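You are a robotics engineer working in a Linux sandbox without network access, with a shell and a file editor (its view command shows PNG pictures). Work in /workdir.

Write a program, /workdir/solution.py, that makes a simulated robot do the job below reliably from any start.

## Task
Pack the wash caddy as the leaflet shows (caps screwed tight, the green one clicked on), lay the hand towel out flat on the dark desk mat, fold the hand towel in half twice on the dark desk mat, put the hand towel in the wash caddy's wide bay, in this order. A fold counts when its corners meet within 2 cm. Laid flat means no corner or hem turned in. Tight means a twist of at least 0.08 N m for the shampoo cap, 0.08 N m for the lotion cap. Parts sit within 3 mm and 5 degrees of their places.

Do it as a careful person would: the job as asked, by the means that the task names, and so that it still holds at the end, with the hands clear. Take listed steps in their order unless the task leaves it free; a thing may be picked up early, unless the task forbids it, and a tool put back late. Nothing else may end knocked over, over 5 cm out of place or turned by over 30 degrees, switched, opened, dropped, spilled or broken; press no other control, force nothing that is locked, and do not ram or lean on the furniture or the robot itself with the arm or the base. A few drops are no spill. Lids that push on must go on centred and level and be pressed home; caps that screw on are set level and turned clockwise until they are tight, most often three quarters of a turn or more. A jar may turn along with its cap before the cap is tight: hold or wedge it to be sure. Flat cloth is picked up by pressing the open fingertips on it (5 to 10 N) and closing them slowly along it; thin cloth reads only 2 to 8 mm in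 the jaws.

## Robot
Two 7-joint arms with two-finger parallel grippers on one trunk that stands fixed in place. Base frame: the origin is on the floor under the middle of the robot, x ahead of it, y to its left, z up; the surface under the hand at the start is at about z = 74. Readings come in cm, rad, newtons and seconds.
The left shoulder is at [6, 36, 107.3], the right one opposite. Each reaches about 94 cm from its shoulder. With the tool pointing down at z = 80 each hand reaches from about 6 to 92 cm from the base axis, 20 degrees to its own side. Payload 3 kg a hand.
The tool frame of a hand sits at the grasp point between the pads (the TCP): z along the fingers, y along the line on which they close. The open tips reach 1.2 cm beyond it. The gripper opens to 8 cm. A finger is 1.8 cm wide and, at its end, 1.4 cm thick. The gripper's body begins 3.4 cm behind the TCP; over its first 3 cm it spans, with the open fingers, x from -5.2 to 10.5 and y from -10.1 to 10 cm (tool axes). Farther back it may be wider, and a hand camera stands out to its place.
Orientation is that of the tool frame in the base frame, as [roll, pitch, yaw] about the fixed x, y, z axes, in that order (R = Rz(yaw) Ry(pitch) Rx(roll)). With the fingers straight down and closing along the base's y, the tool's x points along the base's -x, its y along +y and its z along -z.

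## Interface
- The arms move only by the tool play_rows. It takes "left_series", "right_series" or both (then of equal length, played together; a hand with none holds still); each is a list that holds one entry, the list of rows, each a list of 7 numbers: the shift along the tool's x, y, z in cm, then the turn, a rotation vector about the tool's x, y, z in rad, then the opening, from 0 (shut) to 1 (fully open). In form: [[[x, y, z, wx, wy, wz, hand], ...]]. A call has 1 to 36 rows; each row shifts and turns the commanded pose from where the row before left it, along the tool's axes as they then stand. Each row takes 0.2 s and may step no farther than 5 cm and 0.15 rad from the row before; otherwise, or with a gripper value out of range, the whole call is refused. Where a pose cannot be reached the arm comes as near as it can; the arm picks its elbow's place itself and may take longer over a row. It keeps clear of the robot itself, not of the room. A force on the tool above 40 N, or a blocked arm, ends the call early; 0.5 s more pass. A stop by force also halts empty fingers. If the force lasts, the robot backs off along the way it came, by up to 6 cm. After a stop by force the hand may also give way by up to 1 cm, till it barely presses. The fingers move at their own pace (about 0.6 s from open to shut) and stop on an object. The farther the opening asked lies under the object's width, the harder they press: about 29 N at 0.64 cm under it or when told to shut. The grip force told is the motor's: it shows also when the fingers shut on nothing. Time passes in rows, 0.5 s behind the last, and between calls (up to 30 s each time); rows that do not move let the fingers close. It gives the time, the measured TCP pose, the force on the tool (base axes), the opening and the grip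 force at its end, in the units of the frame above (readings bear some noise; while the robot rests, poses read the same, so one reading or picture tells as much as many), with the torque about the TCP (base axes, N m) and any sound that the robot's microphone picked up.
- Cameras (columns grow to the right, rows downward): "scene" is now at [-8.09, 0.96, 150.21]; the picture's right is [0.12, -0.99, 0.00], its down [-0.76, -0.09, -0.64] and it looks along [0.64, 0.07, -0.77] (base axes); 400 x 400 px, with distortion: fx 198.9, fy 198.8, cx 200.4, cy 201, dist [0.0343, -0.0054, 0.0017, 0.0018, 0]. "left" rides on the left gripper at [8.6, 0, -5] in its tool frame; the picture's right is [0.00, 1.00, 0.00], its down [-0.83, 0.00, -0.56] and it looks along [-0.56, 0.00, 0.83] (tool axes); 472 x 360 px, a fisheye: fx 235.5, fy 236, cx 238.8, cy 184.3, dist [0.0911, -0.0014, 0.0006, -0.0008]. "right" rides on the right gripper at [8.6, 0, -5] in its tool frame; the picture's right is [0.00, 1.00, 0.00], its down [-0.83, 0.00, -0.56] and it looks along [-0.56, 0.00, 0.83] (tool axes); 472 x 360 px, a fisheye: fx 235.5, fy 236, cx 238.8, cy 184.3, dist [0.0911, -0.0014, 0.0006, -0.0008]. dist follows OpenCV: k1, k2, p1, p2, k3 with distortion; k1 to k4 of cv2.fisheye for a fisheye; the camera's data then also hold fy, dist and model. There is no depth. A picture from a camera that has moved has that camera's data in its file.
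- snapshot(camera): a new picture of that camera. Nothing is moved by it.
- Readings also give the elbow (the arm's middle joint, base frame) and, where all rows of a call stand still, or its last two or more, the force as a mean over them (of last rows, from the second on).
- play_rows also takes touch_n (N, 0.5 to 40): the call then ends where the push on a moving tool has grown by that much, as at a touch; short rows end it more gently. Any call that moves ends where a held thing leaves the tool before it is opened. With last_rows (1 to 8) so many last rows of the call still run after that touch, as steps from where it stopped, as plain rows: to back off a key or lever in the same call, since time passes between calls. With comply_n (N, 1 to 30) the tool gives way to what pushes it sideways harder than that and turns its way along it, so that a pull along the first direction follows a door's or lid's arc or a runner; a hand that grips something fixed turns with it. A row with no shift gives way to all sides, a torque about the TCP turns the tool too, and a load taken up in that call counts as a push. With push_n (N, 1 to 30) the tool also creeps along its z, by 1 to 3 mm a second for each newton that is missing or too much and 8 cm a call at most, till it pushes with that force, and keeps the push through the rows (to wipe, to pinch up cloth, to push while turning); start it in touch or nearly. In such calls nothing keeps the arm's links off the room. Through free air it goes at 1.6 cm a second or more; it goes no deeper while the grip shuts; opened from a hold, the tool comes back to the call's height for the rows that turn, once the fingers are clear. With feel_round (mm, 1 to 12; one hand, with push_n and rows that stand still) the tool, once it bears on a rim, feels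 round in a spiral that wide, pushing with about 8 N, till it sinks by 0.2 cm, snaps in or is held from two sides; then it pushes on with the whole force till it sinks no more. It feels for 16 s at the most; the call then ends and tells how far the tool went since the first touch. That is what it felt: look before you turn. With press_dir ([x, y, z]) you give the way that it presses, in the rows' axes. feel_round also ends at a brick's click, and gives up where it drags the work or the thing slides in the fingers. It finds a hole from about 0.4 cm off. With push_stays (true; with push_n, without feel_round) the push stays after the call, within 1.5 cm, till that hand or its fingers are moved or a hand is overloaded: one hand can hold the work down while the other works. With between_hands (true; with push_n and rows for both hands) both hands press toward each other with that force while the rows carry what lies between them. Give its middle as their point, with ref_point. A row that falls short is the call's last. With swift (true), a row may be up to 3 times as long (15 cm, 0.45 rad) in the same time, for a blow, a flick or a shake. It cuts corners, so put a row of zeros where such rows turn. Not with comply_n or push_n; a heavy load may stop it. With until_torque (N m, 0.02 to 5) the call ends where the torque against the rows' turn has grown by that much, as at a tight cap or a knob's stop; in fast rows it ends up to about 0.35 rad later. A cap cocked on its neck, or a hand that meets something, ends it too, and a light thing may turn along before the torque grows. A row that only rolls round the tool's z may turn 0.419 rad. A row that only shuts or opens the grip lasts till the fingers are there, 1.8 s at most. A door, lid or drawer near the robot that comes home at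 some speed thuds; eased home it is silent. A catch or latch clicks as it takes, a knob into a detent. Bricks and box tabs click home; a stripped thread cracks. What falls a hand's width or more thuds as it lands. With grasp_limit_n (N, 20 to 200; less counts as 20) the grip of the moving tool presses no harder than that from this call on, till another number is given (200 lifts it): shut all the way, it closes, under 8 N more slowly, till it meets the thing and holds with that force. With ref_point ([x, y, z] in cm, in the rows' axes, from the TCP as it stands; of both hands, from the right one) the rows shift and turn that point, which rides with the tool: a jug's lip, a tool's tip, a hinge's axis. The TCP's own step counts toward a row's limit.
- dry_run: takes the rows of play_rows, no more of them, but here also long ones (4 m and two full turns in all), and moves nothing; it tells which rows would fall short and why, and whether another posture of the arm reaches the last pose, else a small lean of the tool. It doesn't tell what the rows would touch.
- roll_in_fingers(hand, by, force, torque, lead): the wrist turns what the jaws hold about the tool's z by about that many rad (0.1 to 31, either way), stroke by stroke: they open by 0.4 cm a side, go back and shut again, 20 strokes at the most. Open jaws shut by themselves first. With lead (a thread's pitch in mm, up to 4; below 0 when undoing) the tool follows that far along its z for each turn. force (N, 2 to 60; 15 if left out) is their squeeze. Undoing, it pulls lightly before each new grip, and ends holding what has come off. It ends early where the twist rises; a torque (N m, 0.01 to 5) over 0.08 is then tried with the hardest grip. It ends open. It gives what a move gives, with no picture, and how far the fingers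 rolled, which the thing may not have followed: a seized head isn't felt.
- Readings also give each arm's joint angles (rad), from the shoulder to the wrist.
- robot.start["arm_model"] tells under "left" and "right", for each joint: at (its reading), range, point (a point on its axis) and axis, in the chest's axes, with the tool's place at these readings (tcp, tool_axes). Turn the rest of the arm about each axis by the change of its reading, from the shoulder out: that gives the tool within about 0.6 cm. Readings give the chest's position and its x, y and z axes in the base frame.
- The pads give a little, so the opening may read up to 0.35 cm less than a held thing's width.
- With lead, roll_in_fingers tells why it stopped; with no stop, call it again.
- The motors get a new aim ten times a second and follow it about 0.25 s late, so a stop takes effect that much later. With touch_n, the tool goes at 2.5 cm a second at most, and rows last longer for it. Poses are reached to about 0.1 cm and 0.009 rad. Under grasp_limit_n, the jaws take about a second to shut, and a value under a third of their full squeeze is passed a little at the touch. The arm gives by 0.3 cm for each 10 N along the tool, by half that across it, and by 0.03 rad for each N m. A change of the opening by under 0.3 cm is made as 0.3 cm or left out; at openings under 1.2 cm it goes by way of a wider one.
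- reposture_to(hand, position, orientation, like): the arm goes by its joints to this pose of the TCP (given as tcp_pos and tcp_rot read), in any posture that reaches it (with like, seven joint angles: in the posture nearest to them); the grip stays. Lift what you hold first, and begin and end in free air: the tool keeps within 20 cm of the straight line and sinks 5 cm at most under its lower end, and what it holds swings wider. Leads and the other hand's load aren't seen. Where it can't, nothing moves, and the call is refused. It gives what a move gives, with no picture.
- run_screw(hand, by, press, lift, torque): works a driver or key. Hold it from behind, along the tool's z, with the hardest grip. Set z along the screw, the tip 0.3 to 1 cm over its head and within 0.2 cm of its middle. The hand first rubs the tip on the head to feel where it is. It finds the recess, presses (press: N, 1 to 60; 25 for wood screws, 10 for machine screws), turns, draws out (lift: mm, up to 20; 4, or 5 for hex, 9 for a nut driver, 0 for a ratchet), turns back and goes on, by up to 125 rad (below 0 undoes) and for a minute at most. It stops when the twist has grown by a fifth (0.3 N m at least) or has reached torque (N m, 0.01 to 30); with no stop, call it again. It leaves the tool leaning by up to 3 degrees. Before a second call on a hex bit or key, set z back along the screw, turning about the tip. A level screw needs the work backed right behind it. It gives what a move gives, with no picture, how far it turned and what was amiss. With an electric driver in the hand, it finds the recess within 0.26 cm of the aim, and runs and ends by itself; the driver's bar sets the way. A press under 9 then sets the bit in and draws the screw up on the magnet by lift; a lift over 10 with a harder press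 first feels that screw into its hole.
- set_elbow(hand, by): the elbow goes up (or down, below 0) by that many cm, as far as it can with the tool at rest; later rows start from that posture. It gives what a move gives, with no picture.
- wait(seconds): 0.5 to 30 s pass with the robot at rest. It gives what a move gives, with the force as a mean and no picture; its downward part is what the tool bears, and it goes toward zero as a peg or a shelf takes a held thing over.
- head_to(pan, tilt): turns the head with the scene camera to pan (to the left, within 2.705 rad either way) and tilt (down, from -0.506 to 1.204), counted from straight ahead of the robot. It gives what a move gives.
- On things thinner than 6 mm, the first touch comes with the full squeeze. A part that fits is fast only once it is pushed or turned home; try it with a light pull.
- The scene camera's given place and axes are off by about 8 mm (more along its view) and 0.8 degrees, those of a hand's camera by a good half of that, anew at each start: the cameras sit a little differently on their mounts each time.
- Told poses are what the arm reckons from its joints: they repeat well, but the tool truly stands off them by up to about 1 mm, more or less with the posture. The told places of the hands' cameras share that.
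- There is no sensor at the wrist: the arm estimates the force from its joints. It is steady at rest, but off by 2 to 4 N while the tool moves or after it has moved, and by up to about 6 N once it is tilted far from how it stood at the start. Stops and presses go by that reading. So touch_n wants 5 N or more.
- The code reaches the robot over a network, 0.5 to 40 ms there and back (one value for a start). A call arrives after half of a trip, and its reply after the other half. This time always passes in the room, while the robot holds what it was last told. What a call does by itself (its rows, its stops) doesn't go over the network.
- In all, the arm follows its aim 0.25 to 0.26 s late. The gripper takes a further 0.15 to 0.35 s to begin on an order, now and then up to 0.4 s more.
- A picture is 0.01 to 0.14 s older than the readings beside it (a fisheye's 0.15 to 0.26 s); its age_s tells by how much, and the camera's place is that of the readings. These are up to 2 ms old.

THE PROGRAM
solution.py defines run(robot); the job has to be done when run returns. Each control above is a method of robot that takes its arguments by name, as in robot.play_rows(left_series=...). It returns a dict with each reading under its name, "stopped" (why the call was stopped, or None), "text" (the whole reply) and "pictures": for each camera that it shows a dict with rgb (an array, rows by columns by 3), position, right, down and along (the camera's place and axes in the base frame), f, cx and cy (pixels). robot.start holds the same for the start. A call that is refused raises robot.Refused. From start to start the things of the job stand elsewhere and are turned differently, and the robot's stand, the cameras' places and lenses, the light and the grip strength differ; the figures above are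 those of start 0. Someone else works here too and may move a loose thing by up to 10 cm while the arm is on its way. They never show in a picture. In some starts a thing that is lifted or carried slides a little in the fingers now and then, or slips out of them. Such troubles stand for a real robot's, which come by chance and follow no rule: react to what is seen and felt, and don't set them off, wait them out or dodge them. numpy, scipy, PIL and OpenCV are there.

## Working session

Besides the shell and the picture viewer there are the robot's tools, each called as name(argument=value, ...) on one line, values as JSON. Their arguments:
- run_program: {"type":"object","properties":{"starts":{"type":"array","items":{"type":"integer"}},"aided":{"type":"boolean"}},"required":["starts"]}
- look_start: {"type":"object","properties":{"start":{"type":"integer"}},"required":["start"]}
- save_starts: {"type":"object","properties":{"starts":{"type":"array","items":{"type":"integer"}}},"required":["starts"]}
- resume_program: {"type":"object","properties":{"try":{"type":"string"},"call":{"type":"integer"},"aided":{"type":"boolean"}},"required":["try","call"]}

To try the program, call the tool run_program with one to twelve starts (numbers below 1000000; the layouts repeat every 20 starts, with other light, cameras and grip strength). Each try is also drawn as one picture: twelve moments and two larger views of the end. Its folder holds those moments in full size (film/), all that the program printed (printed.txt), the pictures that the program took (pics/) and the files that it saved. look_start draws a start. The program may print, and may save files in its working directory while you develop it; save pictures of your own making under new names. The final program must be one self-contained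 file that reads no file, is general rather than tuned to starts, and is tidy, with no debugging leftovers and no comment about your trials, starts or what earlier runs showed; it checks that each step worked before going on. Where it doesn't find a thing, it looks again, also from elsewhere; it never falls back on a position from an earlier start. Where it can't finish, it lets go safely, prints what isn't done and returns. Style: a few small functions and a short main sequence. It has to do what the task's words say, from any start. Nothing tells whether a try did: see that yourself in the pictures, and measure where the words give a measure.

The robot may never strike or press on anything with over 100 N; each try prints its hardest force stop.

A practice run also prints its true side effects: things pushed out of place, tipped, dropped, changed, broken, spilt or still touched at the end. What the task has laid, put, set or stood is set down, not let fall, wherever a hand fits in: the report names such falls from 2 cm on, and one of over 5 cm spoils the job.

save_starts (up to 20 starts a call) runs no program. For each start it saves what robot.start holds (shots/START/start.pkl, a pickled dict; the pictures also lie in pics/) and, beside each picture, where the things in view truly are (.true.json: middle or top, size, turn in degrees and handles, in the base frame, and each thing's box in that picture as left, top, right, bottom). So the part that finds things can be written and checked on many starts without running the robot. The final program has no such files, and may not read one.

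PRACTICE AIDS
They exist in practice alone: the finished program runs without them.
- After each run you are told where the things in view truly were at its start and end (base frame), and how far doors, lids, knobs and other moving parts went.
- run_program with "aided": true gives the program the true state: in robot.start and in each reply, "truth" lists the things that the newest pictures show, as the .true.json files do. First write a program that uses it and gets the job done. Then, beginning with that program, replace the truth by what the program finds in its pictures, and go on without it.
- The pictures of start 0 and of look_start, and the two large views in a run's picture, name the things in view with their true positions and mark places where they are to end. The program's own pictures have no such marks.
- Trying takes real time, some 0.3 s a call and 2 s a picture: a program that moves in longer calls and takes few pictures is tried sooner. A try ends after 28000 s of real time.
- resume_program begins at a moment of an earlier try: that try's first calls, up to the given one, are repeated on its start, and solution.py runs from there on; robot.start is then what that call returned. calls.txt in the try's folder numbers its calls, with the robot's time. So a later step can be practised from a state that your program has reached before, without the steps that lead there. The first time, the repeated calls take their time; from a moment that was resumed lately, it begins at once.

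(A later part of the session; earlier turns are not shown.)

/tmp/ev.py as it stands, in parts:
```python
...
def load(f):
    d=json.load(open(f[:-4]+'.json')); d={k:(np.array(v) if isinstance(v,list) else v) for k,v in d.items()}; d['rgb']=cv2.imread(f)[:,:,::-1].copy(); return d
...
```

```bash
cd /workdir && cat dev/kitsee.py dev/kitdo.py dev/mk.py; cat st.py ph.py tm.py build.py lg.sh ev.sh; ls runs | tail -30
```

```text
# ---------------------------------------------------------------- finding the kit
# A kit maps "caddy", ("bottle", colour) and ("cap", colour) to [x, y, z of the foot, yaw].
# The caddy's place is that of its middle socket.

SOCKETS = {"pink": 8.2, "green": -8.2, "blue": 0.0}  # along the caddy, as the leaflet shows them
BAY = (0.0, 14.35)
CADDY_FLOOR, CADDY_RIM, TRAY_FLOOR = TABLE + 0.6, TABLE + 4.7, TABLE + 0.4
BOTTLE_HEIGHT = {"pink": 10.0, "green": 11.6, "blue": 10.0}
CAP_HEIGHT = {"pink": 2.0, "green": 3.6, "blue": 2.0}
CAP_HOME = {"pink": 8.4, "green": 8.5, "blue": 8.4}  # a closed cap's rim above the bottle's foot

Solid = namedtuple("Solid", "thing colour points clean")  # clean: the heights at which its outline is fitted
Marks = namedtuple("Marks", "view thing points normals edges sought")


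def prism(*rings):
    """The vertices of a square prism with rounded edges, from (half width, radius, height) rings."""
    angles = np.linspace(0, np.pi / 2, 6) + np.arange(4)[:, None] * np.pi / 2
    signs = np.sign(toward(angles.mean(axis=1))).T[:, None]
    return np.vstack([level(((half - r) * signs + r * toward(angles.T).T).reshape(-1, 2), z) for half, r, z in rings])


def kit_solids():
    for colour, along in SOCKETS.items():
        yield Solid("caddy", colour, prism((2.3, 0.01, 0), (2.3, 0.01, 4.1)) + [along, 0, 0], (2.8, 9))
        yield Solid(("bottle", colour), colour, prism((1.78, 0.5, 0), (1.78, 0.5, 8.32), (1.3, 0.05, 8.65)), (4.5, 9))
        yield Solid(("bottle", colour), colour, prism((1.1, 1.1, 8.7), (1.1, 1.1, BOTTLE_HEIGHT[colour])), (0, 0))
        yield Solid(("cap", colour), colour, prism((1.45, 1.45, 0), (1.45, 1.45, CAP_HEIGHT[colour])), (0.3, 9))


SOLIDS = list(kit_solids())


def placed(points, place):
    return np.asarray(points) @ turn([0, 0, place[3]]).T + place[:3]


def socket(kit, colour):
    return placed([SOCKETS[colour], 0, 0], kit["caddy"])


def outline(view, solid, kit):
    """The solid's own vertices that make its outline in the view, and that outline in pixels."""
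    points = placed(solid.points, kit[solid.thing])
    rays = view.rays(points)
    hull = cv2.convexHull(np.float32(rays[:, :2] / np.maximum(rays[:, 2:], 0.1)), returnPoints=False)[:, 0]
    return solid.points[hull], np.float32(view.project(points[hull]))


def share_seen(views, masks, places, heights):
    """For each place, the share of the views whose mask is set there at these heights."""
    values = np.array([view.at(mask, level(places, z)) for view, mask in zip(views, masks) for z in heights])
    return np.nansum(values, axis=0) / np.maximum(np.isfinite(values).sum(axis=0), 0.7 * len(values))


def kit_middle(view):
    """Where the three colours lie closest together on the table."""
    places = grid((65, 0), 70, 1.0)
    near = [gaussian_filter(share_seen([view], [view.mask(c)], places, [TABLE + 4]), 7) for c in SOCKETS]
    score, middle = peak(np.min(near, axis=0), places)
    return middle if score > 0.02 else None


def search_kit(views, middle, spacing=0.3):
    """The rough places of those things that the views agree on."""
    places = grid(middle, 27, spacing)
    masks = {colour: [view.mask(colour) for view in views] for colour in SOCKETS}

    def fill(colour, heights, width):
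        return uniform_filter(share_seen(views, masks[colour], places, heights), int(width / spacing) | 1)

    rims = {colour: fill(colour, [CADDY_RIM - 0.3], 4.8) for colour in SOCKETS}
    rows = [(sum(np.sqrt(np.roll(np.maximum(rims[c], 0), np.rint(-along * toward(yaw) / spacing).astype(int), (0, 1)))
                 for c, along in SOCKETS.items()), yaw) for yaw in np.arange(-1.0, 1.01, 0.05)]
    scores, yaw = max(rows, key=lambda entry: entry[0].max())
    score, xy = peak(scores, places)
    kit = {"caddy": np.array([*xy, CADDY_FLOOR, yaw])} if score > 1.5 else {}
    for colour in SOCKETS:
        score, xy = peak(fill(colour, TABLE + np.array([6.0, 7.5, 8.8]), 3.3), places)
        if score < 0.5:
            continue
        packed = "caddy" in kit and norm(xy - socket(kit, colour)[:2]) < 1.5
        kit["bottle", colour] = np.array([*xy, CADDY_FLOOR if packed else TRAY_FLOOR, yaw])
        capped = share_seen(views, masks[colour], grid(xy, 0.4, 0.2), [CADDY_FLOOR + BOTTLE_HEIGHT[colour]]).mean()
        for (view, mask), solid in product(zip(views, masks[colour]), SOLIDS):
            if solid.colour == colour and solid.thing in kit:
                cv2.fillConvexPoly(mask, np.int32(outline(view, solid, kit)[1]), 0)
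        loose, spot = peak(fill(colour, TRAY_FLOOR + CAP_HEIGHT[colour] * np.array([0.4, 0.9]), 2.1), places)
        if max(capped, loose) > 0.45:
            kit["cap", colour] = np.r_[spot, TRAY_FLOOR, 0] if loose > capped else np.r_[xy, CADDY_FLOOR + CAP_HOME[colour], 0]
    return kit


def outline_marks(view, kit, width):
    """For each solid: points of its free outline, their normals in the picture and the edge pixels found there."""
    solids = [solid for solid in SOLIDS if solid.thing in kit]
    shapes = [outline(view, solid, kit) for solid in solids]
    depths = [norm(view.rays(placed(solid.points.mean(axis=0), kit[solid.thing]))) for solid in solids]
    for solid, (vertices, pixels), depth in zip(solids, shapes, depths):
        run = np.r_[0, np.cumsum(norm(np.roll(pixels, -1, axis=0) - pixels))]
        stations = np.linspace(0, run[-1], 60, endpoint=False) + [[0], [0.3]]
        own = np.stack([np.interp(stations, run, np.r_[axis, axis[0]]) for axis in vertices.T], axis=-1)
        here, next_to = view.project(placed(own, kit[solid.thing]))
        normals = left_of(unit(next_to - here))
        normals *= np.sign(np.sum(normals * (here - pixels.mean(axis=0)), axis=1))[:, None]
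        edges, found = colour_edges(view, solid.colour, here, normals, width)
        free = (own[0, :, 2] > solid.clean[0]) & (own[0, :, 2] < solid.clean[1])
        for other, (_, cover), other_depth in zip(solids, shapes, depths):
            if other is not solid and (other_depth < depth or other.colour == solid.colour):
                free &= np.array([cv2.pointPolygonTest(cover, point, True) < -2 for point in here.tolist()])
        yield Marks(view, solid.thing, own[0][free & found], normals[free & found], edges[free & found], free.sum())


def fit_kit(views, kit, calibrate=False):
    """Moves the things (and the camera on its mount) until their outlines lie on the colour edges."""
    start = np.r_[views[0].mount, np.ravel(list(kit.values()))]
    heights = [0.01 if thing == "caddy" else 0.03 if place[2] < CADDY_RIM else 1.0 for thing, place in kit.items()]
    slack = np.r_[MOUNT_SLACK * calibrate, np.ravel([(1.0, 1.0, z, 0.3) for z in heights])]

    def misfit(values):
        places = dict(zip(kit, values[8:].reshape(-1, 4)))
        return np.concatenate([np.sum((m.view.project(placed(m.points, places[m.thing]), values[:8]) - m.edges) * m.normals, axis=1)
                               for m in marks])

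    values = start
    for width in (8, 6, 4, 3, 2.5):
        marks = [mark for view in views for mark in outline_marks(view, kit, width)]
        values = robust_fit(misfit, values, start, slack, width / 5)
        kit = dict(zip(kit, values[8:].reshape(-1, 4)))
        views[0].mount[:] = values[:8]
    return kit


def support(views, kit, things, width=1.5):
    """The share of the things' free outline along which the views show a colour edge."""
    marks = [m for view in views for m in outline_marks(view, kit, width) if m.thing in things]
    return sum(len(m.points) for m in marks) / max(sum(m.sought for m in marks), 10)
# ---------------------------------------------------------------- packing the kit

PACKING_ORDER = [("bottle", "pink"), ("bottle", "green"), ("bottle", "blue"), ("cap", "pink"), ("cap", "blue"), ("cap", "green")]
OVER_KIT = TABLE + 13.5  # what passes at this height clears the tallest bottle
SURVEY_POSES = [(-4, -2, 23, 1.6), (-2, 0, 24, 0.0), (3, 3, 23, -1.3), (-5, 7, 18, -0.3), (-5, -7, 18, 0.3),
                (6, -3, 19, 1.7), (0, 0, 31, 0.8), (0, 0, 31, -0.7), (0, 0, 27, 2.2)]  # x, y, z, yaw about the kit


def find_with_head(rig, find):
    """What find makes of the scene camera's picture; it turns the head until there is something."""
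    for pan in (None, 0.0, -0.5, 0.5):
        if pan is not None:
            rig.call("head_to", pan=pan, tilt=0.9)
        found = find(View(rig.picture("scene")))
        if found is not None:
            return found
    raise Trouble("the head camera finds nothing")


def route(hand, goal, height):
    """The way to the goal: up to height, across and down."""
    height = max(height, goal[2])
    here = hand.pose
    return [hand.eased(shifted(here, z=max(height - here[2], 0))), hand.eased(shifted(goal, z=height - goal[2])), hand.eased(goal)]


def survey(hand, kit=None):
    """Finds the kit anew from several sides, and from further ones while a thing is missing.

    The first survey, with no kit yet, takes more views and also finds the camera's errors.
    """
    middle = kit["caddy"][:2] + [0, -8] if kit else find_with_head(hand.rig, kit_middle)
    views = []
    for x, y, z, yaw in SURVEY_POSES:
        views.append(hand.look(*route(hand, pose(middle + [x, y], TABLE + z, yaw, 0.25 * toward(yaw)), 0), opening=8))
        if len(views) < (3 if kit else 6):
            continue
        found = search_kit(views, middle)
        found = found and fit_kit(views, found, calibrate=not kit)
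        missing = [thing for thing in ["caddy", *PACKING_ORDER] if thing not in found or support(views, found, [thing]) < 0.35]
        log('SURVEY', [round(support(views, found, [thing]), 2) for thing in found])
        if not missing:
            return found
    raise Trouble(f"cannot find {missing} standing upright")


def recheck(view, kit, things):
    """Refines the things' places from a close view; they must not have moved."""
    fitted = fit_kit([view], kit)
    log('AIM', things, support([view], fitted, things), [(fitted[thing][:2] - kit[thing][:2]).round(2).tolist() for thing in things])
    if support([view], fitted, things) < 0.15:
        raise Trouble(f"{things[-1]} has moved")
    for thing in things:
        if norm(fitted[thing][:2] - kit[thing][:2]) < 0.3:
            kit[thing] = (kit[thing] + fitted[thing]) / 2


def hold(thing, place):
    """The pose in which the hand holds the thing when that stands at the place."""
    kind, colour = thing
    if kind == "bottle":
        yaw = wrap(place[3], np.pi / 2)
        return pose(place, place[2] + BOTTLE_HEIGHT[colour] - 3.0, yaw, 0.25 * toward(yaw))
    if colour == "green":
        return pose(place, place[2] + 2.4, 0.0, (0.25, 0.0))
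    return pose(place, place[2] + 1.7, np.pi / 2 if place[2] < CADDY_RIM else 0.0)


def fetch(hand, kit, thing):
    """Grips the thing and lifts it a little; gives the pose of the grip."""
    width, clearance = (3.6, 7.0) if thing[0] == "bottle" else (2.9, 6.0)
    hover = shifted(hold(thing, kit[thing]), z=clearance)
    recheck(hand.look(*route(hand, hover, OVER_KIT + TIP), opening=width + 2.6), kit, [thing])
    grasp = hold(thing, kit[thing])
    hand.go(hand.eased(shifted(grasp, z=clearance - 2)))
    if hand.touch(grasp, 8) > grasp[2] + 0.5:
        raise Trouble(f"something is in the way of {thing}")
    hand.grip(0)
    if abs(hand.gap - width) > 0.35:
        raise Trouble(f"the grip missed {thing}")
    hand.go(shifted(grasp, z=1.5), step=1.0)
    return grasp


def ease_in(hand, goal, below):
    """Lowers what the hand holds toward the goal and coaxes it past a rim; tells whether the hand came below that height."""
    return hand.touch(goal) < below or hand.press(10, 6) < below or hand.press(8, 5, feel_round=3) < below


def insert_bottle(hand, kit, thing):
    seat = hold(thing, np.r_[socket(kit, thing[1]), kit["caddy"][3]])
    hand.go(*route(hand, shifted(seat, z=5.5), OVER_KIT + seat[2] - CADDY_FLOOR))
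    spy(hand, 'over socket', thing, seat)
    if not ease_in(hand, shifted(seat, z=-0.8), seat[2] + 2.5):
        raise Trouble(f"{thing} does not go into its socket")
    if hand.pose[2] > seat[2] + 0.3:
        hand.press(10, 8)


def slide_in_fingers(view, hand, thing, height):
    """How far a cap that was gripped this high above its rim has since slid down."""
    def seen(slide):
        return support([view], {thing: np.r_[hand.pose[:2], hand.pose[2] - height - slide, 0]}, [thing], 5)

    slides = np.arange(-0.3, 1.3, 0.05)
    scores = np.array([seen(slide) for slide in slides])
    log('SLIDE', np.median(slides[scores >= scores.max() - 0.03]), scores.round(1))
    return np.median(slides[scores >= scores.max() - 0.03])


def put_cap_on(hand, kit, thing):
    """Sets the cap level on its bottle's neck."""
    colour = thing[1]
    rim, neck = CADDY_FLOOR + CAP_HOME[colour], BOTTLE_HEIGHT[colour] - CAP_HOME[colour]
    home = hold(thing, np.r_[kit["bottle", colour][:2], rim, 0])
    view = hand.look(*route(hand, shifted(home, z=neck + 3.5), OVER_KIT + home[2] - rim))
    recheck(view, kit, ["caddy", ("bottle", colour)])
    home[:3] = *kit["bottle", colour][:2], home[2] + slide_in_fingers(view, hand, thing, home[2] - rim)
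    for offset in ((0, 0), (0.2, 0), (-0.2, 0)):
        hand.go(shifted(home, offset, neck + 0.7), step=2.0)
        spy(hand, 'over neck', thing, home)
        if ease_in(hand, shifted(home, offset, -1.0), home[2] + 1.1):
            break
    if not -0.7 < hand.pose[2] - home[2] < 1.1:
        raise Trouble(f"{thing} does not sit on its neck")


def screw_tight(hand):
    for _ in range(3):
        reply = hand.rig.call("roll_in_fingers", hand=hand.name, by=16, force=20, torque=0.15, lead=3)
        if "rose to the torque" in reply["text"]:
            return
        if "nothing" in reply["text"]:
            break
    raise Trouble("the cap did not come tight")


def is_home(kit, thing):
    kind, colour = thing
    if kind == "bottle":
        return norm(kit[thing][:2] - socket(kit, colour)[:2]) < 0.6
    return CADDY_RIM < kit[thing][2] < CADDY_FLOOR + CAP_HOME[colour] + 0.3


def pack_part(hand, kit, thing):
    grasp = fetch(hand, kit, thing)
    try:
        (insert_bottle if thing[0] == "bottle" else put_cap_on)(hand, kit, thing)
    except Trouble:
        if hand.holds and hand.gap > 2.5:
            hand.go(*route(hand, shifted(grasp, z=3), OVER_KIT + grasp[2] - TABLE))
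            hand.touch(shifted(grasp, z=-0.5))
        raise
    if thing == ("cap", "green"):
        hand.press(25, 12)
    elif thing[0] == "cap":
        screw_tight(hand)


def pack_caddy(rig):
    hand = rig.right
    kit = survey(hand)
    for _ in range(10):
        spy_kit(hand, kit)
        thing = next((thing for thing in PACKING_ORDER if not is_home(kit, thing)), None)
        if thing is None:
            return kit
        try:
            pack_part(hand, kit, thing)
        except Trouble as trouble:
            print(trouble); log('TROUBLE', trouble)
        hand.grip(5.5)
        hand.go(hand.eased(shifted(hand.pose, z=max(OVER_KIT + 3 - hand.pose[2], 0))), step=3)
        kit = survey(hand, kit)
    raise Trouble(f"{thing} could not be packed")
def run(robot):
    rig = Rig(Spy(robot))
    try:
        pack_caddy(rig)
    except Trouble as t:
        log('GIVE UP', t); print('give up', t)
# stage errors from the logs of a run: st.py RUN
import sys,glob,re,numpy as np,ast
np.set_printoptions(precision=1,suppress=True,linewidth=200)
def f(v): return '('+','.join(f'{x:.1f}' for x in v)+')'
for d in sorted(glob.glob(f'/workdir/runs/{sys.argv[1]}_start*'),key=lambda d:int(d.split('start')[1])):
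    try: L=open(d+'/log.txt').read().split('\n')
    except: continue
    stage=0; out=[]; moves=[]; flat=None; base=None
    for l in L:
        if l.startswith('MOVE'): moves.append(l.split()[1][0]); stage=0
        if l.startswith(('TROUBLE','GIVE')): moves.append('['+l[8:48]+']')
        if l.startswith('REL'): stage=int(l[3])
        if l.startswith('TOP'):
            m=re.search(r'(\[\[[-\d., \[\]]*\]\]) ([\d.]+)$',l)
            if not m: continue
            C=np.array(ast.literal_eval(m.group(1)))
            if stage==0: flat=C; continue
            c=flat[:,:2]-flat[:,:2].mean(0); o=np.argsort(np.arctan2(c[:,1],c[:,0])) # near right, far right, far left, near left
            F=flat[o][:,:2]; C=C[o]; al=(F[2]-F[1])/np.linalg.norm(F[2]-F[1]); aw=np.array([al[1],-al[0]]); R=np.array([aw,al])
            if stage==1:
                out.append('flat'+f(np.linalg.norm(np.roll(F,-1,0)-F,axis=1))+f' sk{(F[0]+F[3]-F[1]-F[2])@al/2:.1f} F1 R'+f(np.r_[R@(C[0]-C[1])[:2],C[0,2]-74])+' L'+f(np.r_[R@(C[3]-C[2])[:2],C[3,2]-74]))
            else:
                if stage==3:
                    R=np.array([[0,-1],[1,0]])*(1 if C[1,0]<float(re.search(r'caddy=array\(\[ *([\d.]+)',' '.join(L)).group(1)) else -1)
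                mx=max(np.linalg.norm(a[:2]-b[:2]) for a in C for b in C); m3=max(np.linalg.norm(a-b) for a in C for b in C)
                out.append(f'F{stage} '+''.join(n+f(R@(C[i]-C[1])[:2]) for n,i in (('C',0),('B',3),('A',2)))+f' z{C[:,2].max()-C[:,2].min():.1f} M{mx:.1f}')
    print(d.split('_')[-1][5:],''.join(moves),' | '.join(out))
# corner positions relative to the hand at each phase: ph.py RUN
import sys,glob,re,numpy as np,ast
def f(v): return '('+','.join(f'{x:.1f}' for x in v)+')'
for d in sorted(glob.glob(f'/workdir/runs/{sys.argv[1]}_start*'),key=lambda d:int(d.split('start')[1])):
    L=open(d+'/log.txt').read().split('\n'); out={}; flat=None; o=None
    for l in L:
        if l.startswith('PINCH'): gap=l[6:]
        if l.startswith('TOP'):
            m=re.search(r'(\[\[[-\d., \[\]]*\]\]) ([\d.]+)$',l)
            if m: last=np.array(ast.literal_eval(m.group(1)))
            if o is not None and tag.startswith('REL'):
                out[k]+=' ->'+show(last)
        if re.match(r'(G|REL|H)\d',l):
            tag,rest=l.split(' ',1); a,b=rest.split(']] [['); H=np.array(ast.literal_eval(a+']]')); C=np.array(ast.literal_eval('[['+b)); k=tag[-1]
            if tag=='G1':
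                flat=last; c=flat[:,:2]-flat[:,:2].mean(0); o=np.argsort(np.arctan2(c[:,1],c[:,0])); F=flat[o][:,:2]; al=(F[2]-F[1])/np.linalg.norm(F[2]-F[1])
            def show(C,H=H,k=k):
                C=C[o]
                if k=='1':
                    R=np.array([[al[1],-al[0],0],[*al,0],[0,0,1]]); return f(R@(C[0]-H[0][:3]))+f(R@(C[3]-H[1][:3]))
                y=H[0][3]; R=np.array([[np.cos(y),np.sin(y),0],[-np.sin(y),np.cos(y),0],[0,0,1]])
                return ''.join(f(R@(C[i]-H[0][:3])) for i in ((3,2) if k=='2' else (1,0,3,2)))
            out[k]=out.get(k,gap+' pre'+show(last))+' '+tag+show(C)
    for k in sys.argv[2]:
        if k in out: print(d.split('_')[-1][5:],out[k])
import glob,cv2,sys,numpy as np
# tm.py RUN [starts]: one row of overlays per start
run=sys.argv[1]; ds=[f'/workdir/runs/{run}_start{s}' for s in sys.argv[2:]] or sorted(glob.glob(f'/workdir/runs/{run}_start*'),key=lambda d:int(d.split('start')[1]))
rows=[[cv2.resize(cv2.imread(f)[30:240],None,fx=.62,fy=.62,interpolation=cv2.INTER_AREA) for f in sorted(glob.glob(d+'/top*.png'))[1:10]] for d in ds]
n=max(map(len,rows)); h,w=rows[0][0].shape[:2]; out=np.zeros((h*len(rows),w*n,3),np.uint8)
for i,r in enumerate(rows):
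    for j,im in enumerate(r): out[i*h:(i+1)*h,j*w:(j+1)*w]=im
    cv2.putText(out,ds[i].split('start')[1],(2,i*h+14),0,.5,(0,255,255),1)
cv2.imwrite('/workdir/v/a.png',out)
import sys, pickle
L=[pickle.load(open(f'/workdir/shots/{i}/start.pkl','rb'))['left_tcp_pos'] for i in range(20)]
open('/workdir/solution.py','w').write('\n\n'.join(open(f'/workdir/dev/{n}.py').read().replace('LAYOUTS',str(L)).strip('\n')+'\n' for n in sys.argv[1:]))
#!/bin/bash
# compact log view
sed -E "s/ q\[[^]]*\]//g; s/'centre': //; s/'//g; s/ r=[0-9]+//; s/stops so far: [0-9]+, the hardest at [0-9]+ N//; s/stopped in row ([0-9]+) \((left|right) hand\): the force on the tool changed.*/TOUCH@\1/; s/stopped in row ([0-9]+) \((left|right) hand\): the force on the tool passed.*/OVERLOAD@\1/; s/own_corners: //; s/  +/ /g; s/, /,/g" "$@"
#!/bin/bash
# ev.sh mod1 mod2 ... < script : runs script with the dev modules (and off.py) loaded
cd /workdir; (for m in "$@" off; do cat dev/$m.py; echo; done; cat) > /tmp/ev.py; python3 /tmp/ev.py
017_start7
017_start8
017_start9
018_start0
018_start1
018_start13
018_start18
018_start19
018_start2
018_start3
018_start4
018_start6
018_start7
018_start8
018_start9
019_start7
020_start7
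021_start7
022_start0
022_start1
022_start13
022_start18
022_start19
022_start2
022_start3
022_start4
022_start6
022_start7
022_start8
022_start9
```

```bash
cd /workdir && python3 st.py 022; echo; python3 st.py 018; echo; python3 ph.py 022 3; python3 tm.py 022
```

```text
0 tdh flat(27.0,40.5,25.6,41.3) sk-0.9 F1 R(-1.0,-0.6,2.8) L(-1.2,-1.1,1.0) | F2 C(-0.2,-0.6)B(-2.3,-1.4)A(0.2,-0.2) z1.4 M2.8 | F3 C(-0.3,-0.3)B(-0.6,-0.9)A(0.1,1.9) z1.3 M2.9
1 tdt[stopped in row 3 (left hand): the held t]t[stopped in row 8 (left hand): the held t]tdt[stopped in row 3 (left hand): the held t]td[stopped in row 3 (left hand): the held t]d[stopped in row 3 (left hand): the held t][the towel does not come flat] 
2 tdhh flat(27.3,41.5,27.2,41.6) sk0.2 F1 R(-0.6,0.3,2.0) L(-1.0,-1.5,2.0) | F2 C(-0.5,0.3)B(-1.0,0.4)A(-0.4,0.1) z2.1 M1.1 | F3 C(-0.9,-2.0)B(-1.5,-1.5)A(-0.7,-1.4) z2.1 M2.2
3 tdt[stopped in row 3 (left hand): the held t]ttt[stopped in row 3 (left hand): the held t]t[stopped in row 3 (left hand): the held t]tdt[the pinch got no cloth][the towel does not come flat] 
4 tdhh flat(27.4,40.3,27.1,41.7) sk0.2 F1 R(-0.6,-0.7,1.2) L(-0.2,-0.7,2.4) | F2 C(-0.5,-0.8)B(-0.1,-0.5)A(-0.2,-0.3) z2.2 M0.9 | F3 C(-0.1,-1.5)B(0.9,-0.6)A(0.9,0.6) z1.6 M2.3
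6 tdh flat(27.6,40.8,26.5,41.8) sk-0.7 F1 R(-0.3,-1.0,2.1) L(-0.3,-1.1,1.2) | F2 C(-0.1,-0.8)B(-0.7,-1.3)A(-0.1,-0.2) z2.5 M1.5 | F3 C(1.0,-0.9)B(0.1,-1.5)A(1.8,0.4) z2.0 M2.5
7 tdt[the pinch got no cloth]td[stopped in row 14 (left hand): the held ]hhhdh[the towel does not come flat] 
8 th[the pinch got no cloth]d[stopped in row 3 (right hand): the held ]dh flat(27.1,40.6,27.6,41.9) sk0.7 F1 R(-0.9,-0.9,1.3) L(0.1,-1.1,2.5) | F2 C(-0.7,-0.9)B(-0.7,-0.7)A(-1.9,0.1) z1.9 M1.9 | F3 C(-0.2,-2.0)B(0.3,-1.4)A(0.4,-0.5) z2.3 M2.0
9 tdt[the pinch got no cloth]td[stopped in row 3 (left hand): the held t]dtdhh[the towel does not come flat] 
13 t[the pinch got no cloth]tdhh flat(27.2,41.3,27.2,41.2) sk0.3 F1 R(-1.4,0.8,1.9) L(-0.9,-1.7,1.9) | F2 C(-1.2,0.8)B(-0.9,0.5)A(-0.3,0.3) z1.4 M1.4 | F3 C(-1.4,-2.4)B(-1.6,-2.0)A(-0.9,-1.6) z1.7 M2.8
18 tdhh flat(27.3,41.5,27.5,41.7) sk-0.0 F1 R(-0.7,-0.1,1.6) L(-0.8,-1.7,2.2) | F2 C(-0.6,0.0)B(-0.9,0.2)A(-0.4,0.1) z2.2 M0.9 | F3 C(-0.1,-0.8)B(-0.8,-0.3)A(0.0,0.3) z2.2 M1.1
19 tdt[stopped in row 3 (left hand): the held t]td[stopped in row 3 (left hand): the held t]dtdh[a pose was out of reach] flat(27.8,40.8,26.1,41.7) sk-0.6 F1 R(-1.4,0.2,2.8) L(-0.3,-2.0,1.7) | F2 C(-0.3,0.1)B(-0.1,1.3)A(-0.0,0.9) z2.2 M1.3

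0 tdtdtdtd[the towel does not come flat] 
1 tdh flat(27.7,40.9,26.2,41.7) sk-0.5 F1 R(0.0,-1.3,1.6) L(-0.3,-0.8,0.9) | F2 C(0.1,-1.3)B(-2.8,-0.4)A(-2.4,0.6) z1.9 M3.1 | F3 C(0.9,-1.1)B(-2.2,-0.1)A(-0.6,1.6) z2.4 M3.3
2 tdh flat(27.3,40.9,25.9,41.4) sk-0.2 F1 R(-0.4,-1.0,1.8) L(0.1,-1.2,1.0) | F2 C(-0.3,-0.9)B(-1.1,0.4)A(-0.9,1.6) z2.6 M2.6 | F3 C(1.6,-2.4)B(-0.2,-1.7)A(0.4,0.1) z2.6 M2.9
3 tdh flat(27.4,40.5,27.4,41.7) sk-0.6 F1 R(-1.0,-0.7,1.8) L(0.2,-0.5,1.3) | F2 C(-0.8,-0.8)B(6.6,0.6)A(6.8,1.3) z0.9 M7.8 | F3 C(0.6,0.4)B(4.5,0.0)A(5.2,1.6) z0.4 M5.4
4 tdh flat(27.5,41.2,26.3,41.7) sk-0.5 F1 R(-0.5,-0.8,1.7) L(0.5,-1.3,0.7) | F2 C(-0.3,-0.8)B(0.7,-0.5)A(0.9,0.5) z2.1 M1.8 | F3 C(-0.5,-0.2)B(0.4,0.7)A(1.6,2.5) z2.0 M3.4
6 tdh[a pose was out of reach] flat(27.6,40.6,27.1,41.7) sk-0.5 F1 R(0.2,-0.6,1.7) L(0.9,-0.9,1.0)
7 tdh flat(27.7,41.3,27.0,41.7) sk-0.4 F1 R(0.0,-0.7,1.7) L(0.9,-1.6,0.9) | F2 C(0.1,-0.8)B(0.2,0.2)A(-0.5,0.9) z2.8 M1.8 | F3 C(1.2,-0.7)B(0.5,0.5)A(0.8,1.7) z2.6 M2.4
8 tdh[reposture_to was refused: it found no wa] 
9 tdtdh flat(27.7,41.4,26.9,41.6) sk-0.3 F1 R(-0.7,-0.4,1.9) L(-1.2,-1.6,1.1) | F2 C(-0.6,-0.5)B(-2.4,1.4)A(-0.9,1.7) z1.8 M2.8 | F3 C(5.4,-9.3)B(3.4,-6.7)A(5.6,-5.6) z3.6 M10.8
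13 tttdtdtd[the towel does not come flat] 
18 t[the pinch got no cloth]tdhh flat(27.7,41.0,26.9,41.7) sk0.4 F1 R(-0.3,-1.0,1.2) L(0.4,-1.2,1.9) | F2 C(-0.4,-1.1)B(-0.5,1.1)A(-1.0,0.9) z1.8 M2.2 | F3 C(0.7,0.3)B(0.4,1.4)A(0.3,1.4) z2.6 M1.5
19 tdh flat(27.8,40.4,26.1,41.6) sk-0.5 F1 R(-1.0,-0.6,1.9) L(-1.9,-1.0,0.9) | F2 C(-0.7,-0.6)B(-2.4,0.5)A(-0.5,0.9) z1.9 M2.5 | F3 C(-0.6,-1.2)B(-0.2,1.1)A(2.7,3.1) z1.2 M5.4

0 [1.79] pre(-6.9,9.6,-3.0)(-6.7,10.2,-2.3)(-4.6,11.1,-1.9)(-7.1,9.8,-1.6) G3(-7.4,9.0,-3.1)(-7.3,9.6,-2.4)(-5.2,10.5,-1.9)(-7.6,9.1,-1.6) H3(-6.5,1.7,-12.5)(-6.5,2.8,-12.1)(-5.4,2.7,-11.8)(-8.4,3.5,-8.7) REL3(-4.2,10.5,-1.5)(-4.1,10.7,-0.5)(-3.2,10.8,-0.7)(-5.5,9.0,-1.7) ->(-4.4,10.3,-0.3)(-3.9,10.4,0.7)(-3.3,10.7,0.3)(-5.6,8.9,-0.6)
2 [1.79] pre(7.0,-10.0,-3.2)(6.5,-9.7,-2.7)(6.0,-9.6,-2.1)(6.6,-9.9,-1.1) G3(7.4,-9.7,-3.2)(6.9,-9.4,-2.7)(6.4,-9.2,-2.2)(7.1,-9.4,-1.1) H3(6.8,-1.6,-12.7)(6.3,-2.0,-12.0)(6.7,-2.5,-10.1)(7.4,-3.8,-9.3) REL3(8.4,-7.5,-2.6)(7.6,-9.3,-2.2)(7.0,-8.8,-1.6)(7.8,-8.7,-0.4) ->(8.6,-7.5,-2.5)(7.7,-9.5,-2.2)(7.1,-9.0,-1.7)(7.9,-8.9,-0.4)
4 [1.63] pre(-6.5,10.2,-3.5)(-6.0,11.0,-2.9)(-6.4,10.7,-2.3)(-6.3,10.5,-1.3) G3(-6.3,11.2,-3.5)(-5.7,11.9,-2.9)(-6.0,11.6,-2.3)(-5.9,11.1,-1.3) H3(-6.5,0.6,-14.4)(-5.7,2.0,-14.2)(-5.9,3.0,-12.6)(-6.1,4.3,-10.8) REL3(-2.4,11.4,-2.8)(-1.6,12.6,-2.6)(-2.9,12.7,-1.7)(-4.0,11.8,-0.8) ->(-3.7,11.8,-2.8)(-2.9,13.1,-2.6)(-4.3,12.7,-1.8)(-4.8,11.7,-1.2)
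6 [1.83] pre(6.9,-9.4,-3.1)(6.7,-10.1,-2.5)(6.1,-10.7,-1.5)(6.7,-9.6,-0.6) G3(7.3,-9.4,-3.1)(7.1,-10.1,-2.5)(6.6,-10.6,-1.5)(7.1,-9.6,-0.7) H3(5.8,-1.3,-12.9)(5.9,-2.7,-12.3)(6.1,-3.6,-11.6)(7.8,-4.8,-8.5) REL3(6.2,-9.1,-2.5)(7.2,-10.0,-1.8)(6.3,-10.8,-1.0)(7.9,-9.0,-0.2) ->(6.2,-9.6,-2.5)(7.2,-10.5,-1.8)(6.3,-11.1,-0.9)(8.0,-9.2,-0.5)
8 [1.76] pre(-6.8,10.1,-3.4)(-6.1,11.0,-3.1)(-6.1,10.8,-2.5)(-4.9,10.0,-1.5) G3(-6.8,9.9,-3.5)(-6.1,10.8,-3.1)(-6.1,10.6,-2.5)(-5.0,9.9,-1.6) H3(-6.2,1.6,-13.0)(-4.9,2.7,-13.0)(-6.0,3.2,-11.9)(-5.5,4.6,-9.9) REL3(-3.3,9.8,-2.8)(-1.3,10.9,-2.8)(-3.2,11.6,-2.5)(-3.5,10.6,-0.5) ->(-4.6,10.5,-2.8)(-3.4,12.2,-2.6)(-4.1,11.9,-2.8)(-4.6,11.2,-0.5)
13 [1.65] pre(6.5,-9.9,-3.2)(5.4,-9.1,-2.8)(5.6,-9.4,-2.3)(6.2,-9.6,-1.8) G3(6.9,-9.9,-3.3)(5.9,-9.0,-2.9)(6.0,-9.2,-2.3)(6.7,-9.5,-1.8) H3(9.0,-1.2,-12.0)(8.7,-2.0,-10.2)(8.5,-2.6,-9.2)(9.1,-3.6,-8.0) REL3(9.9,-5.9,-3.1)(8.8,-8.3,-3.5)(8.6,-7.9,-2.5)(9.2,-7.5,-1.9) ->(9.9,-6.2,-3.1)(8.5,-8.6,-3.6)(8.3,-8.2,-2.6)(9.0,-7.8,-1.9)
18 [1.84] pre(-7.1,9.8,-3.2)(-6.5,9.8,-2.7)(-6.2,9.6,-2.2)(-6.7,9.7,-1.0) G3(-7.1,9.8,-3.2)(-6.5,9.9,-2.7)(-6.2,9.6,-2.2)(-6.8,9.6,-1.0) H3(-6.7,-0.9,-12.9)(-6.9,0.5,-11.9)(-6.5,1.4,-10.5)(-7.2,3.2,-9.4) REL3(-5.8,10.0,-2.5)(-5.4,10.5,-1.8)(-5.0,9.8,-1.6)(-5.8,9.8,-0.6) ->(-5.6,10.3,-1.8)(-5.1,11.0,-0.9)(-4.8,10.2,-0.9)(-5.8,10.1,0.4)
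19 [1.67] pre(-6.7,10.3,-3.3)(-6.4,10.2,-2.4)(-6.6,9.0,-1.9)(-6.7,9.4,-1.1) G3(-6.7,10.4,-3.3)(-6.4,10.2,-2.5)(-6.6,9.1,-1.9)(-6.7,9.5,-1.1) H3(-5.3,0.5,-14.7)(-5.3,2.6,-12.5)(-6.3,2.7,-10.2)(-6.8,4.0,-9.5) REL3(-4.1,10.8,-3.0)(-4.8,10.8,-2.2)(-5.3,9.4,-1.7)(-5.9,9.6,-1.2)
```

View /workdir/v/a.png

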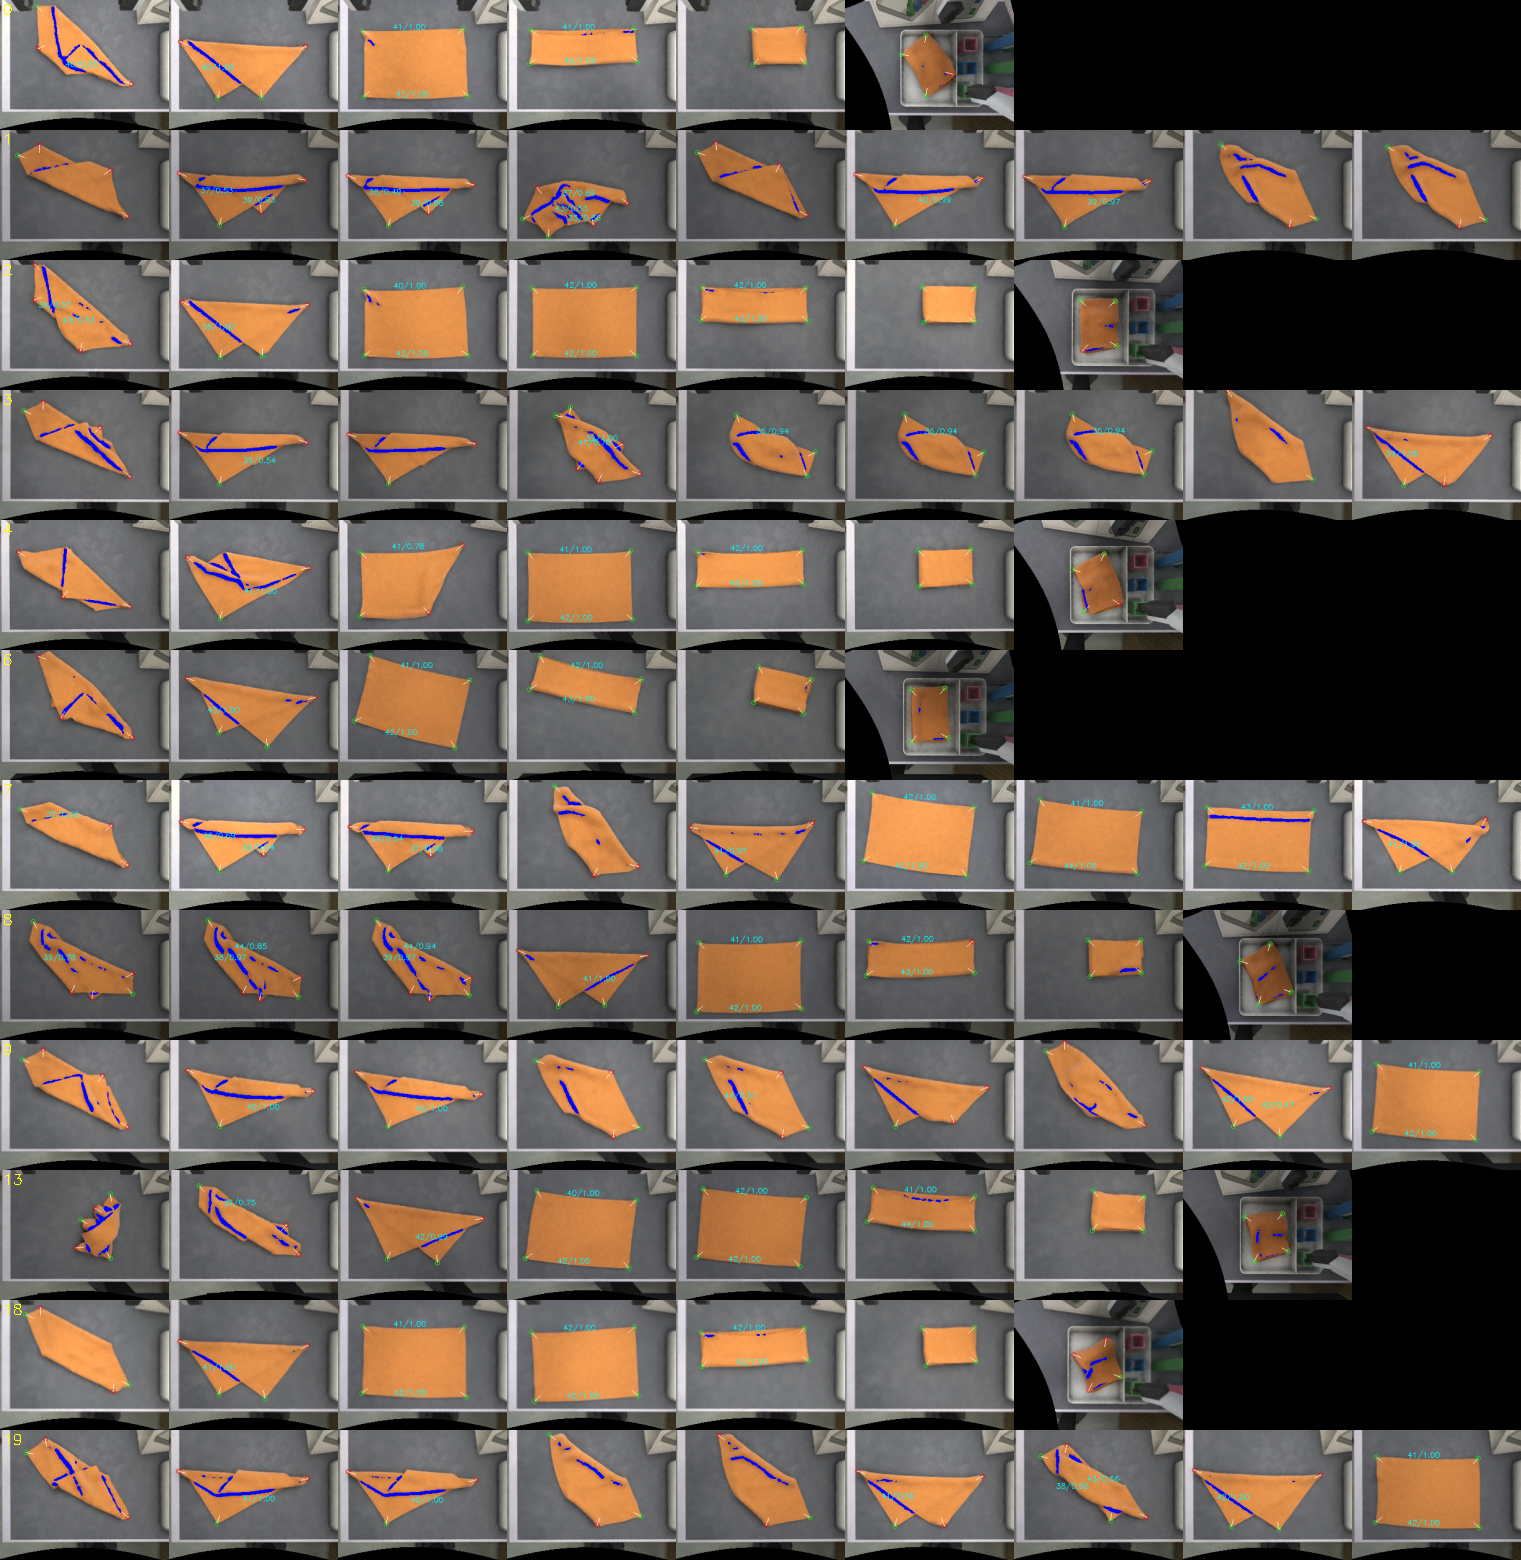

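```bash
cd /workdir && cat dev/x1.py; ./lg.sh runs/022_start6/log.txt | tail -22; python3 - <<'E'
import json
t=json.load(open('/workdir/shots/0/pics/000_scene.true.json'))
for x in (t if isinstance(t,list) else t.get('things',t)):
    if 'towel' in str(x)[:60]: print(x)
E
```

```text
P = {}
def cs(rig, tag, way):
    rig.robot.snapshot(camera='left')
    C = np.array(rig.robot.truth['hand towel']['own_corners']); R = np.array([[*-left_of(way), 0], [*way, 0], [0, 0, 1]])
    log(tag, rig.left.pose[2], rig.left.gap, 'D', R @ (C[3] - rig.left.pose[:3]), 'CBA', ((C[2::-1] - C[3]) @ R.T).round(1).tolist(), 'M', max(norm(a[:2]-b[:2]) for a in C for b in C))
def run(robot):
    rig = Rig(Spy(robot)); v = VARIANT; h = rig.left
    log('VAR', v)
    desk = Desk(30.8, 48.05, np.array([48.5, -12.5])); bay = desk.caddy - [0, 9.9]
    way = unit(np.array([0.03, 1.0])); side = -left_of(way)
    a = np.array([66.8, 22.0]) - side * v['lat'] - way * (v['d'] + v['o'] / 2); yaw = heading(side)
    rig.right.go(rig.right.eased(pose(bay + [0, -22], TABLE + 22, 1.57, (0, -0.3))))
    h.go(h.eased(pose(a, TABLE + 12, yaw)), pose(a, TABLE + 5.5, yaw), opening=v['o'])
    cs(rig, 'S', way)
    h.touch(pose(a, TABLE + 1, yaw), 5)
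    push = dict(push_n=v['f'])
    h.go(rest=4, **push)
    p = h.pose; sh = np.minimum(np.arange(0.07, 1.3, 0.07), 1); o = v['o']
    h.go(*[shifted(p, way * v['k1'] * min(s * o, o - 1.6) / 2) for s in sh], opening=o * (1 - sh), **push)
    cs(rig, 'G', way)
    p = h.pose; z0 = p[2]
    h.go(shifted(p, -way * 2, 6), shifted(p, -way * 6, 13), shifted(p, -way * 7, 21), step=2, rest=2)
    cs(rig, 'H', way)
    way = np.array([1.0, 0]); side = -left_of(way); yaw = heading(side)
    b = bay + side * (7 - v['lat']) + way * (v['end'] - v['d'] - 0.8 - (1 - v['k2']) * (o - 1.6) / 2)
    h.go(h.eased(pose(b - way * v['drag'], z0 + 21, yaw)), step=2.5, rest=2); rig.robot.snapshot(camera='right')
    for s, z in ((1, 14), (0.6, 9), (0.25, 5), (0, 2.5)):
        h.go(h.eased(pose(b - way * v['drag'] * s, z0 + z, yaw)), step=1.3)
        cs(rig, 'L', way); rig.robot.snapshot(camera='right')
    h.touch(h.eased(pose(b, z0, yaw)), 8); h.go(rest=6, push_n=v['f2'])
    cs(rig, 'D', way)
    p = h.pose; w = np.r_[np.linspace(h.gap, v['o2'], 12), v['o2'], v['o2']]
    h.go(*[shifted(p, -way * v['k2'] * (x - w[0]) / 2) for x in w], opening=w, push_n=v['f2'])
    h.go(shifted(h.pose, z=5), shifted(h.pose, z=12), step=2, rest=2)
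    cs(rig, 'E', way); rig.robot.snapshot(camera='right')
 #106 t=243.3 {touch_n: 5} l:p[54.31,13.05,76.85] F[-0.2,1.4,1.2] g7.95 TOUCH@9
 #107 t=244.4 {push_n: 10.0,press_dir: [-0.0,-0.0,1.0]} l:p[54.35,13.03,76.53] F[-1.4,0.6,9.1] g7.95
 #108 t=248.7 {push_n: 10.0,press_dir: [-0.0,-0.0,1.0]} l:p[53.75,9.77,76.63] F[-1.1,3.4,10.7] g1.86
 #109 t=249.9 l:p[53.46,9.67,77.56] F[-1.3,0.0,-0.4] g1.83
PINCH [1.83]
 #110 snap left
G3 [[53.46,9.67,77.56,-0.23,-0.0,0.0]] [[58.2,-1.3,76.9],[57.5,-2.2,76.1],[58.1,-1.8,75.1],[58.4,-1.1,74.5]]
 #111 t=253.0 l:p[51.95,2.8,98.02] F[0.0,-0.4,-1.8] g1.83
 #112 t=256.5 l:p[33.37,-21.92,98.08] F[-1.9,-0.7,-2.2] g1.68
 #113 snap left
H3 [[33.37,-21.92,98.08,-1.56,-0.0,0.0]] [[28.7,-29.8,89.6],[29.8,-28.1,86.5],[30.7,-27.8,85.8],[32.1,-27.7,85.2]]
 #114 t=261.2 l:p[45.28,-21.96,79.45] F[-0.7,0.1,-0.8] g1.68
 #115 t=263.1 {touch_n: 8} l:p[45.33,-22.03,77.59] F[0.9,-0.6,1.5] g1.68 TOUCH@6
 #116 t=265.0 {push_n: 8,press_dir: [-0.0,-0.0,1.0]} l:p[45.34,-22.01,77.42] F[-1.6,1.1,7.2] g1.68
 #117 snap left
REL3 [[45.34,-22.01,77.42,-1.58,-0.01,0.0]] [[36.3,-29.8,77.2],[34.5,-28.2,76.4],[35.3,-29.1,75.6],[36.2,-28.1,74.9]]
 #118 t=268.4 {push_n: 8,press_dir: [-0.0,-0.0,1.0]} l:p[48.44,-22.12,77.08] F[-4.7,-0.2,9.2] g7.97
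 #119 t=269.5 l:p[48.42,-21.92,82.65] F[-2.7,0.6,-1.6] g8.0
 #120 t=272.2 l:p[43.54,-22.5,96.02] F[-1.3,0.6,-0.2] g8.0
 #121 snap left
LEAF [71.5,-25.4,87.3] [43.5,-27.0,76.3]
TOP 7 0.26 [([35.4,-30.2],1),([55.2,-29.0],1),([54.6,-15.2],1),([33.8,-15.4],1)] [[36.1,-29.9,76.9],[34.2,-28.2,76.5],[34.8,-29.1,75.6],[35.7,-28.1,74.9]] 0.26
{'name': 'hand towel', 'centre': [54.9, 31.5, 76.6], 'corners': [[47.3, 41.1, 74.3], [44.3, 28.4, 75.8], [66.1, 24.2, 75.3], [69.5, 27.6, 74.6]], 'top_z': 80.7, 'own_corners': [[47.3, 41.1, 74.3], [59.6, 38.6, 74.3], [69.5, 27.6, 74.6], [53.3, 38.6, 76.8]], 'lies_open': 0.23, 'box': [128, 176, 172, 212]}
```

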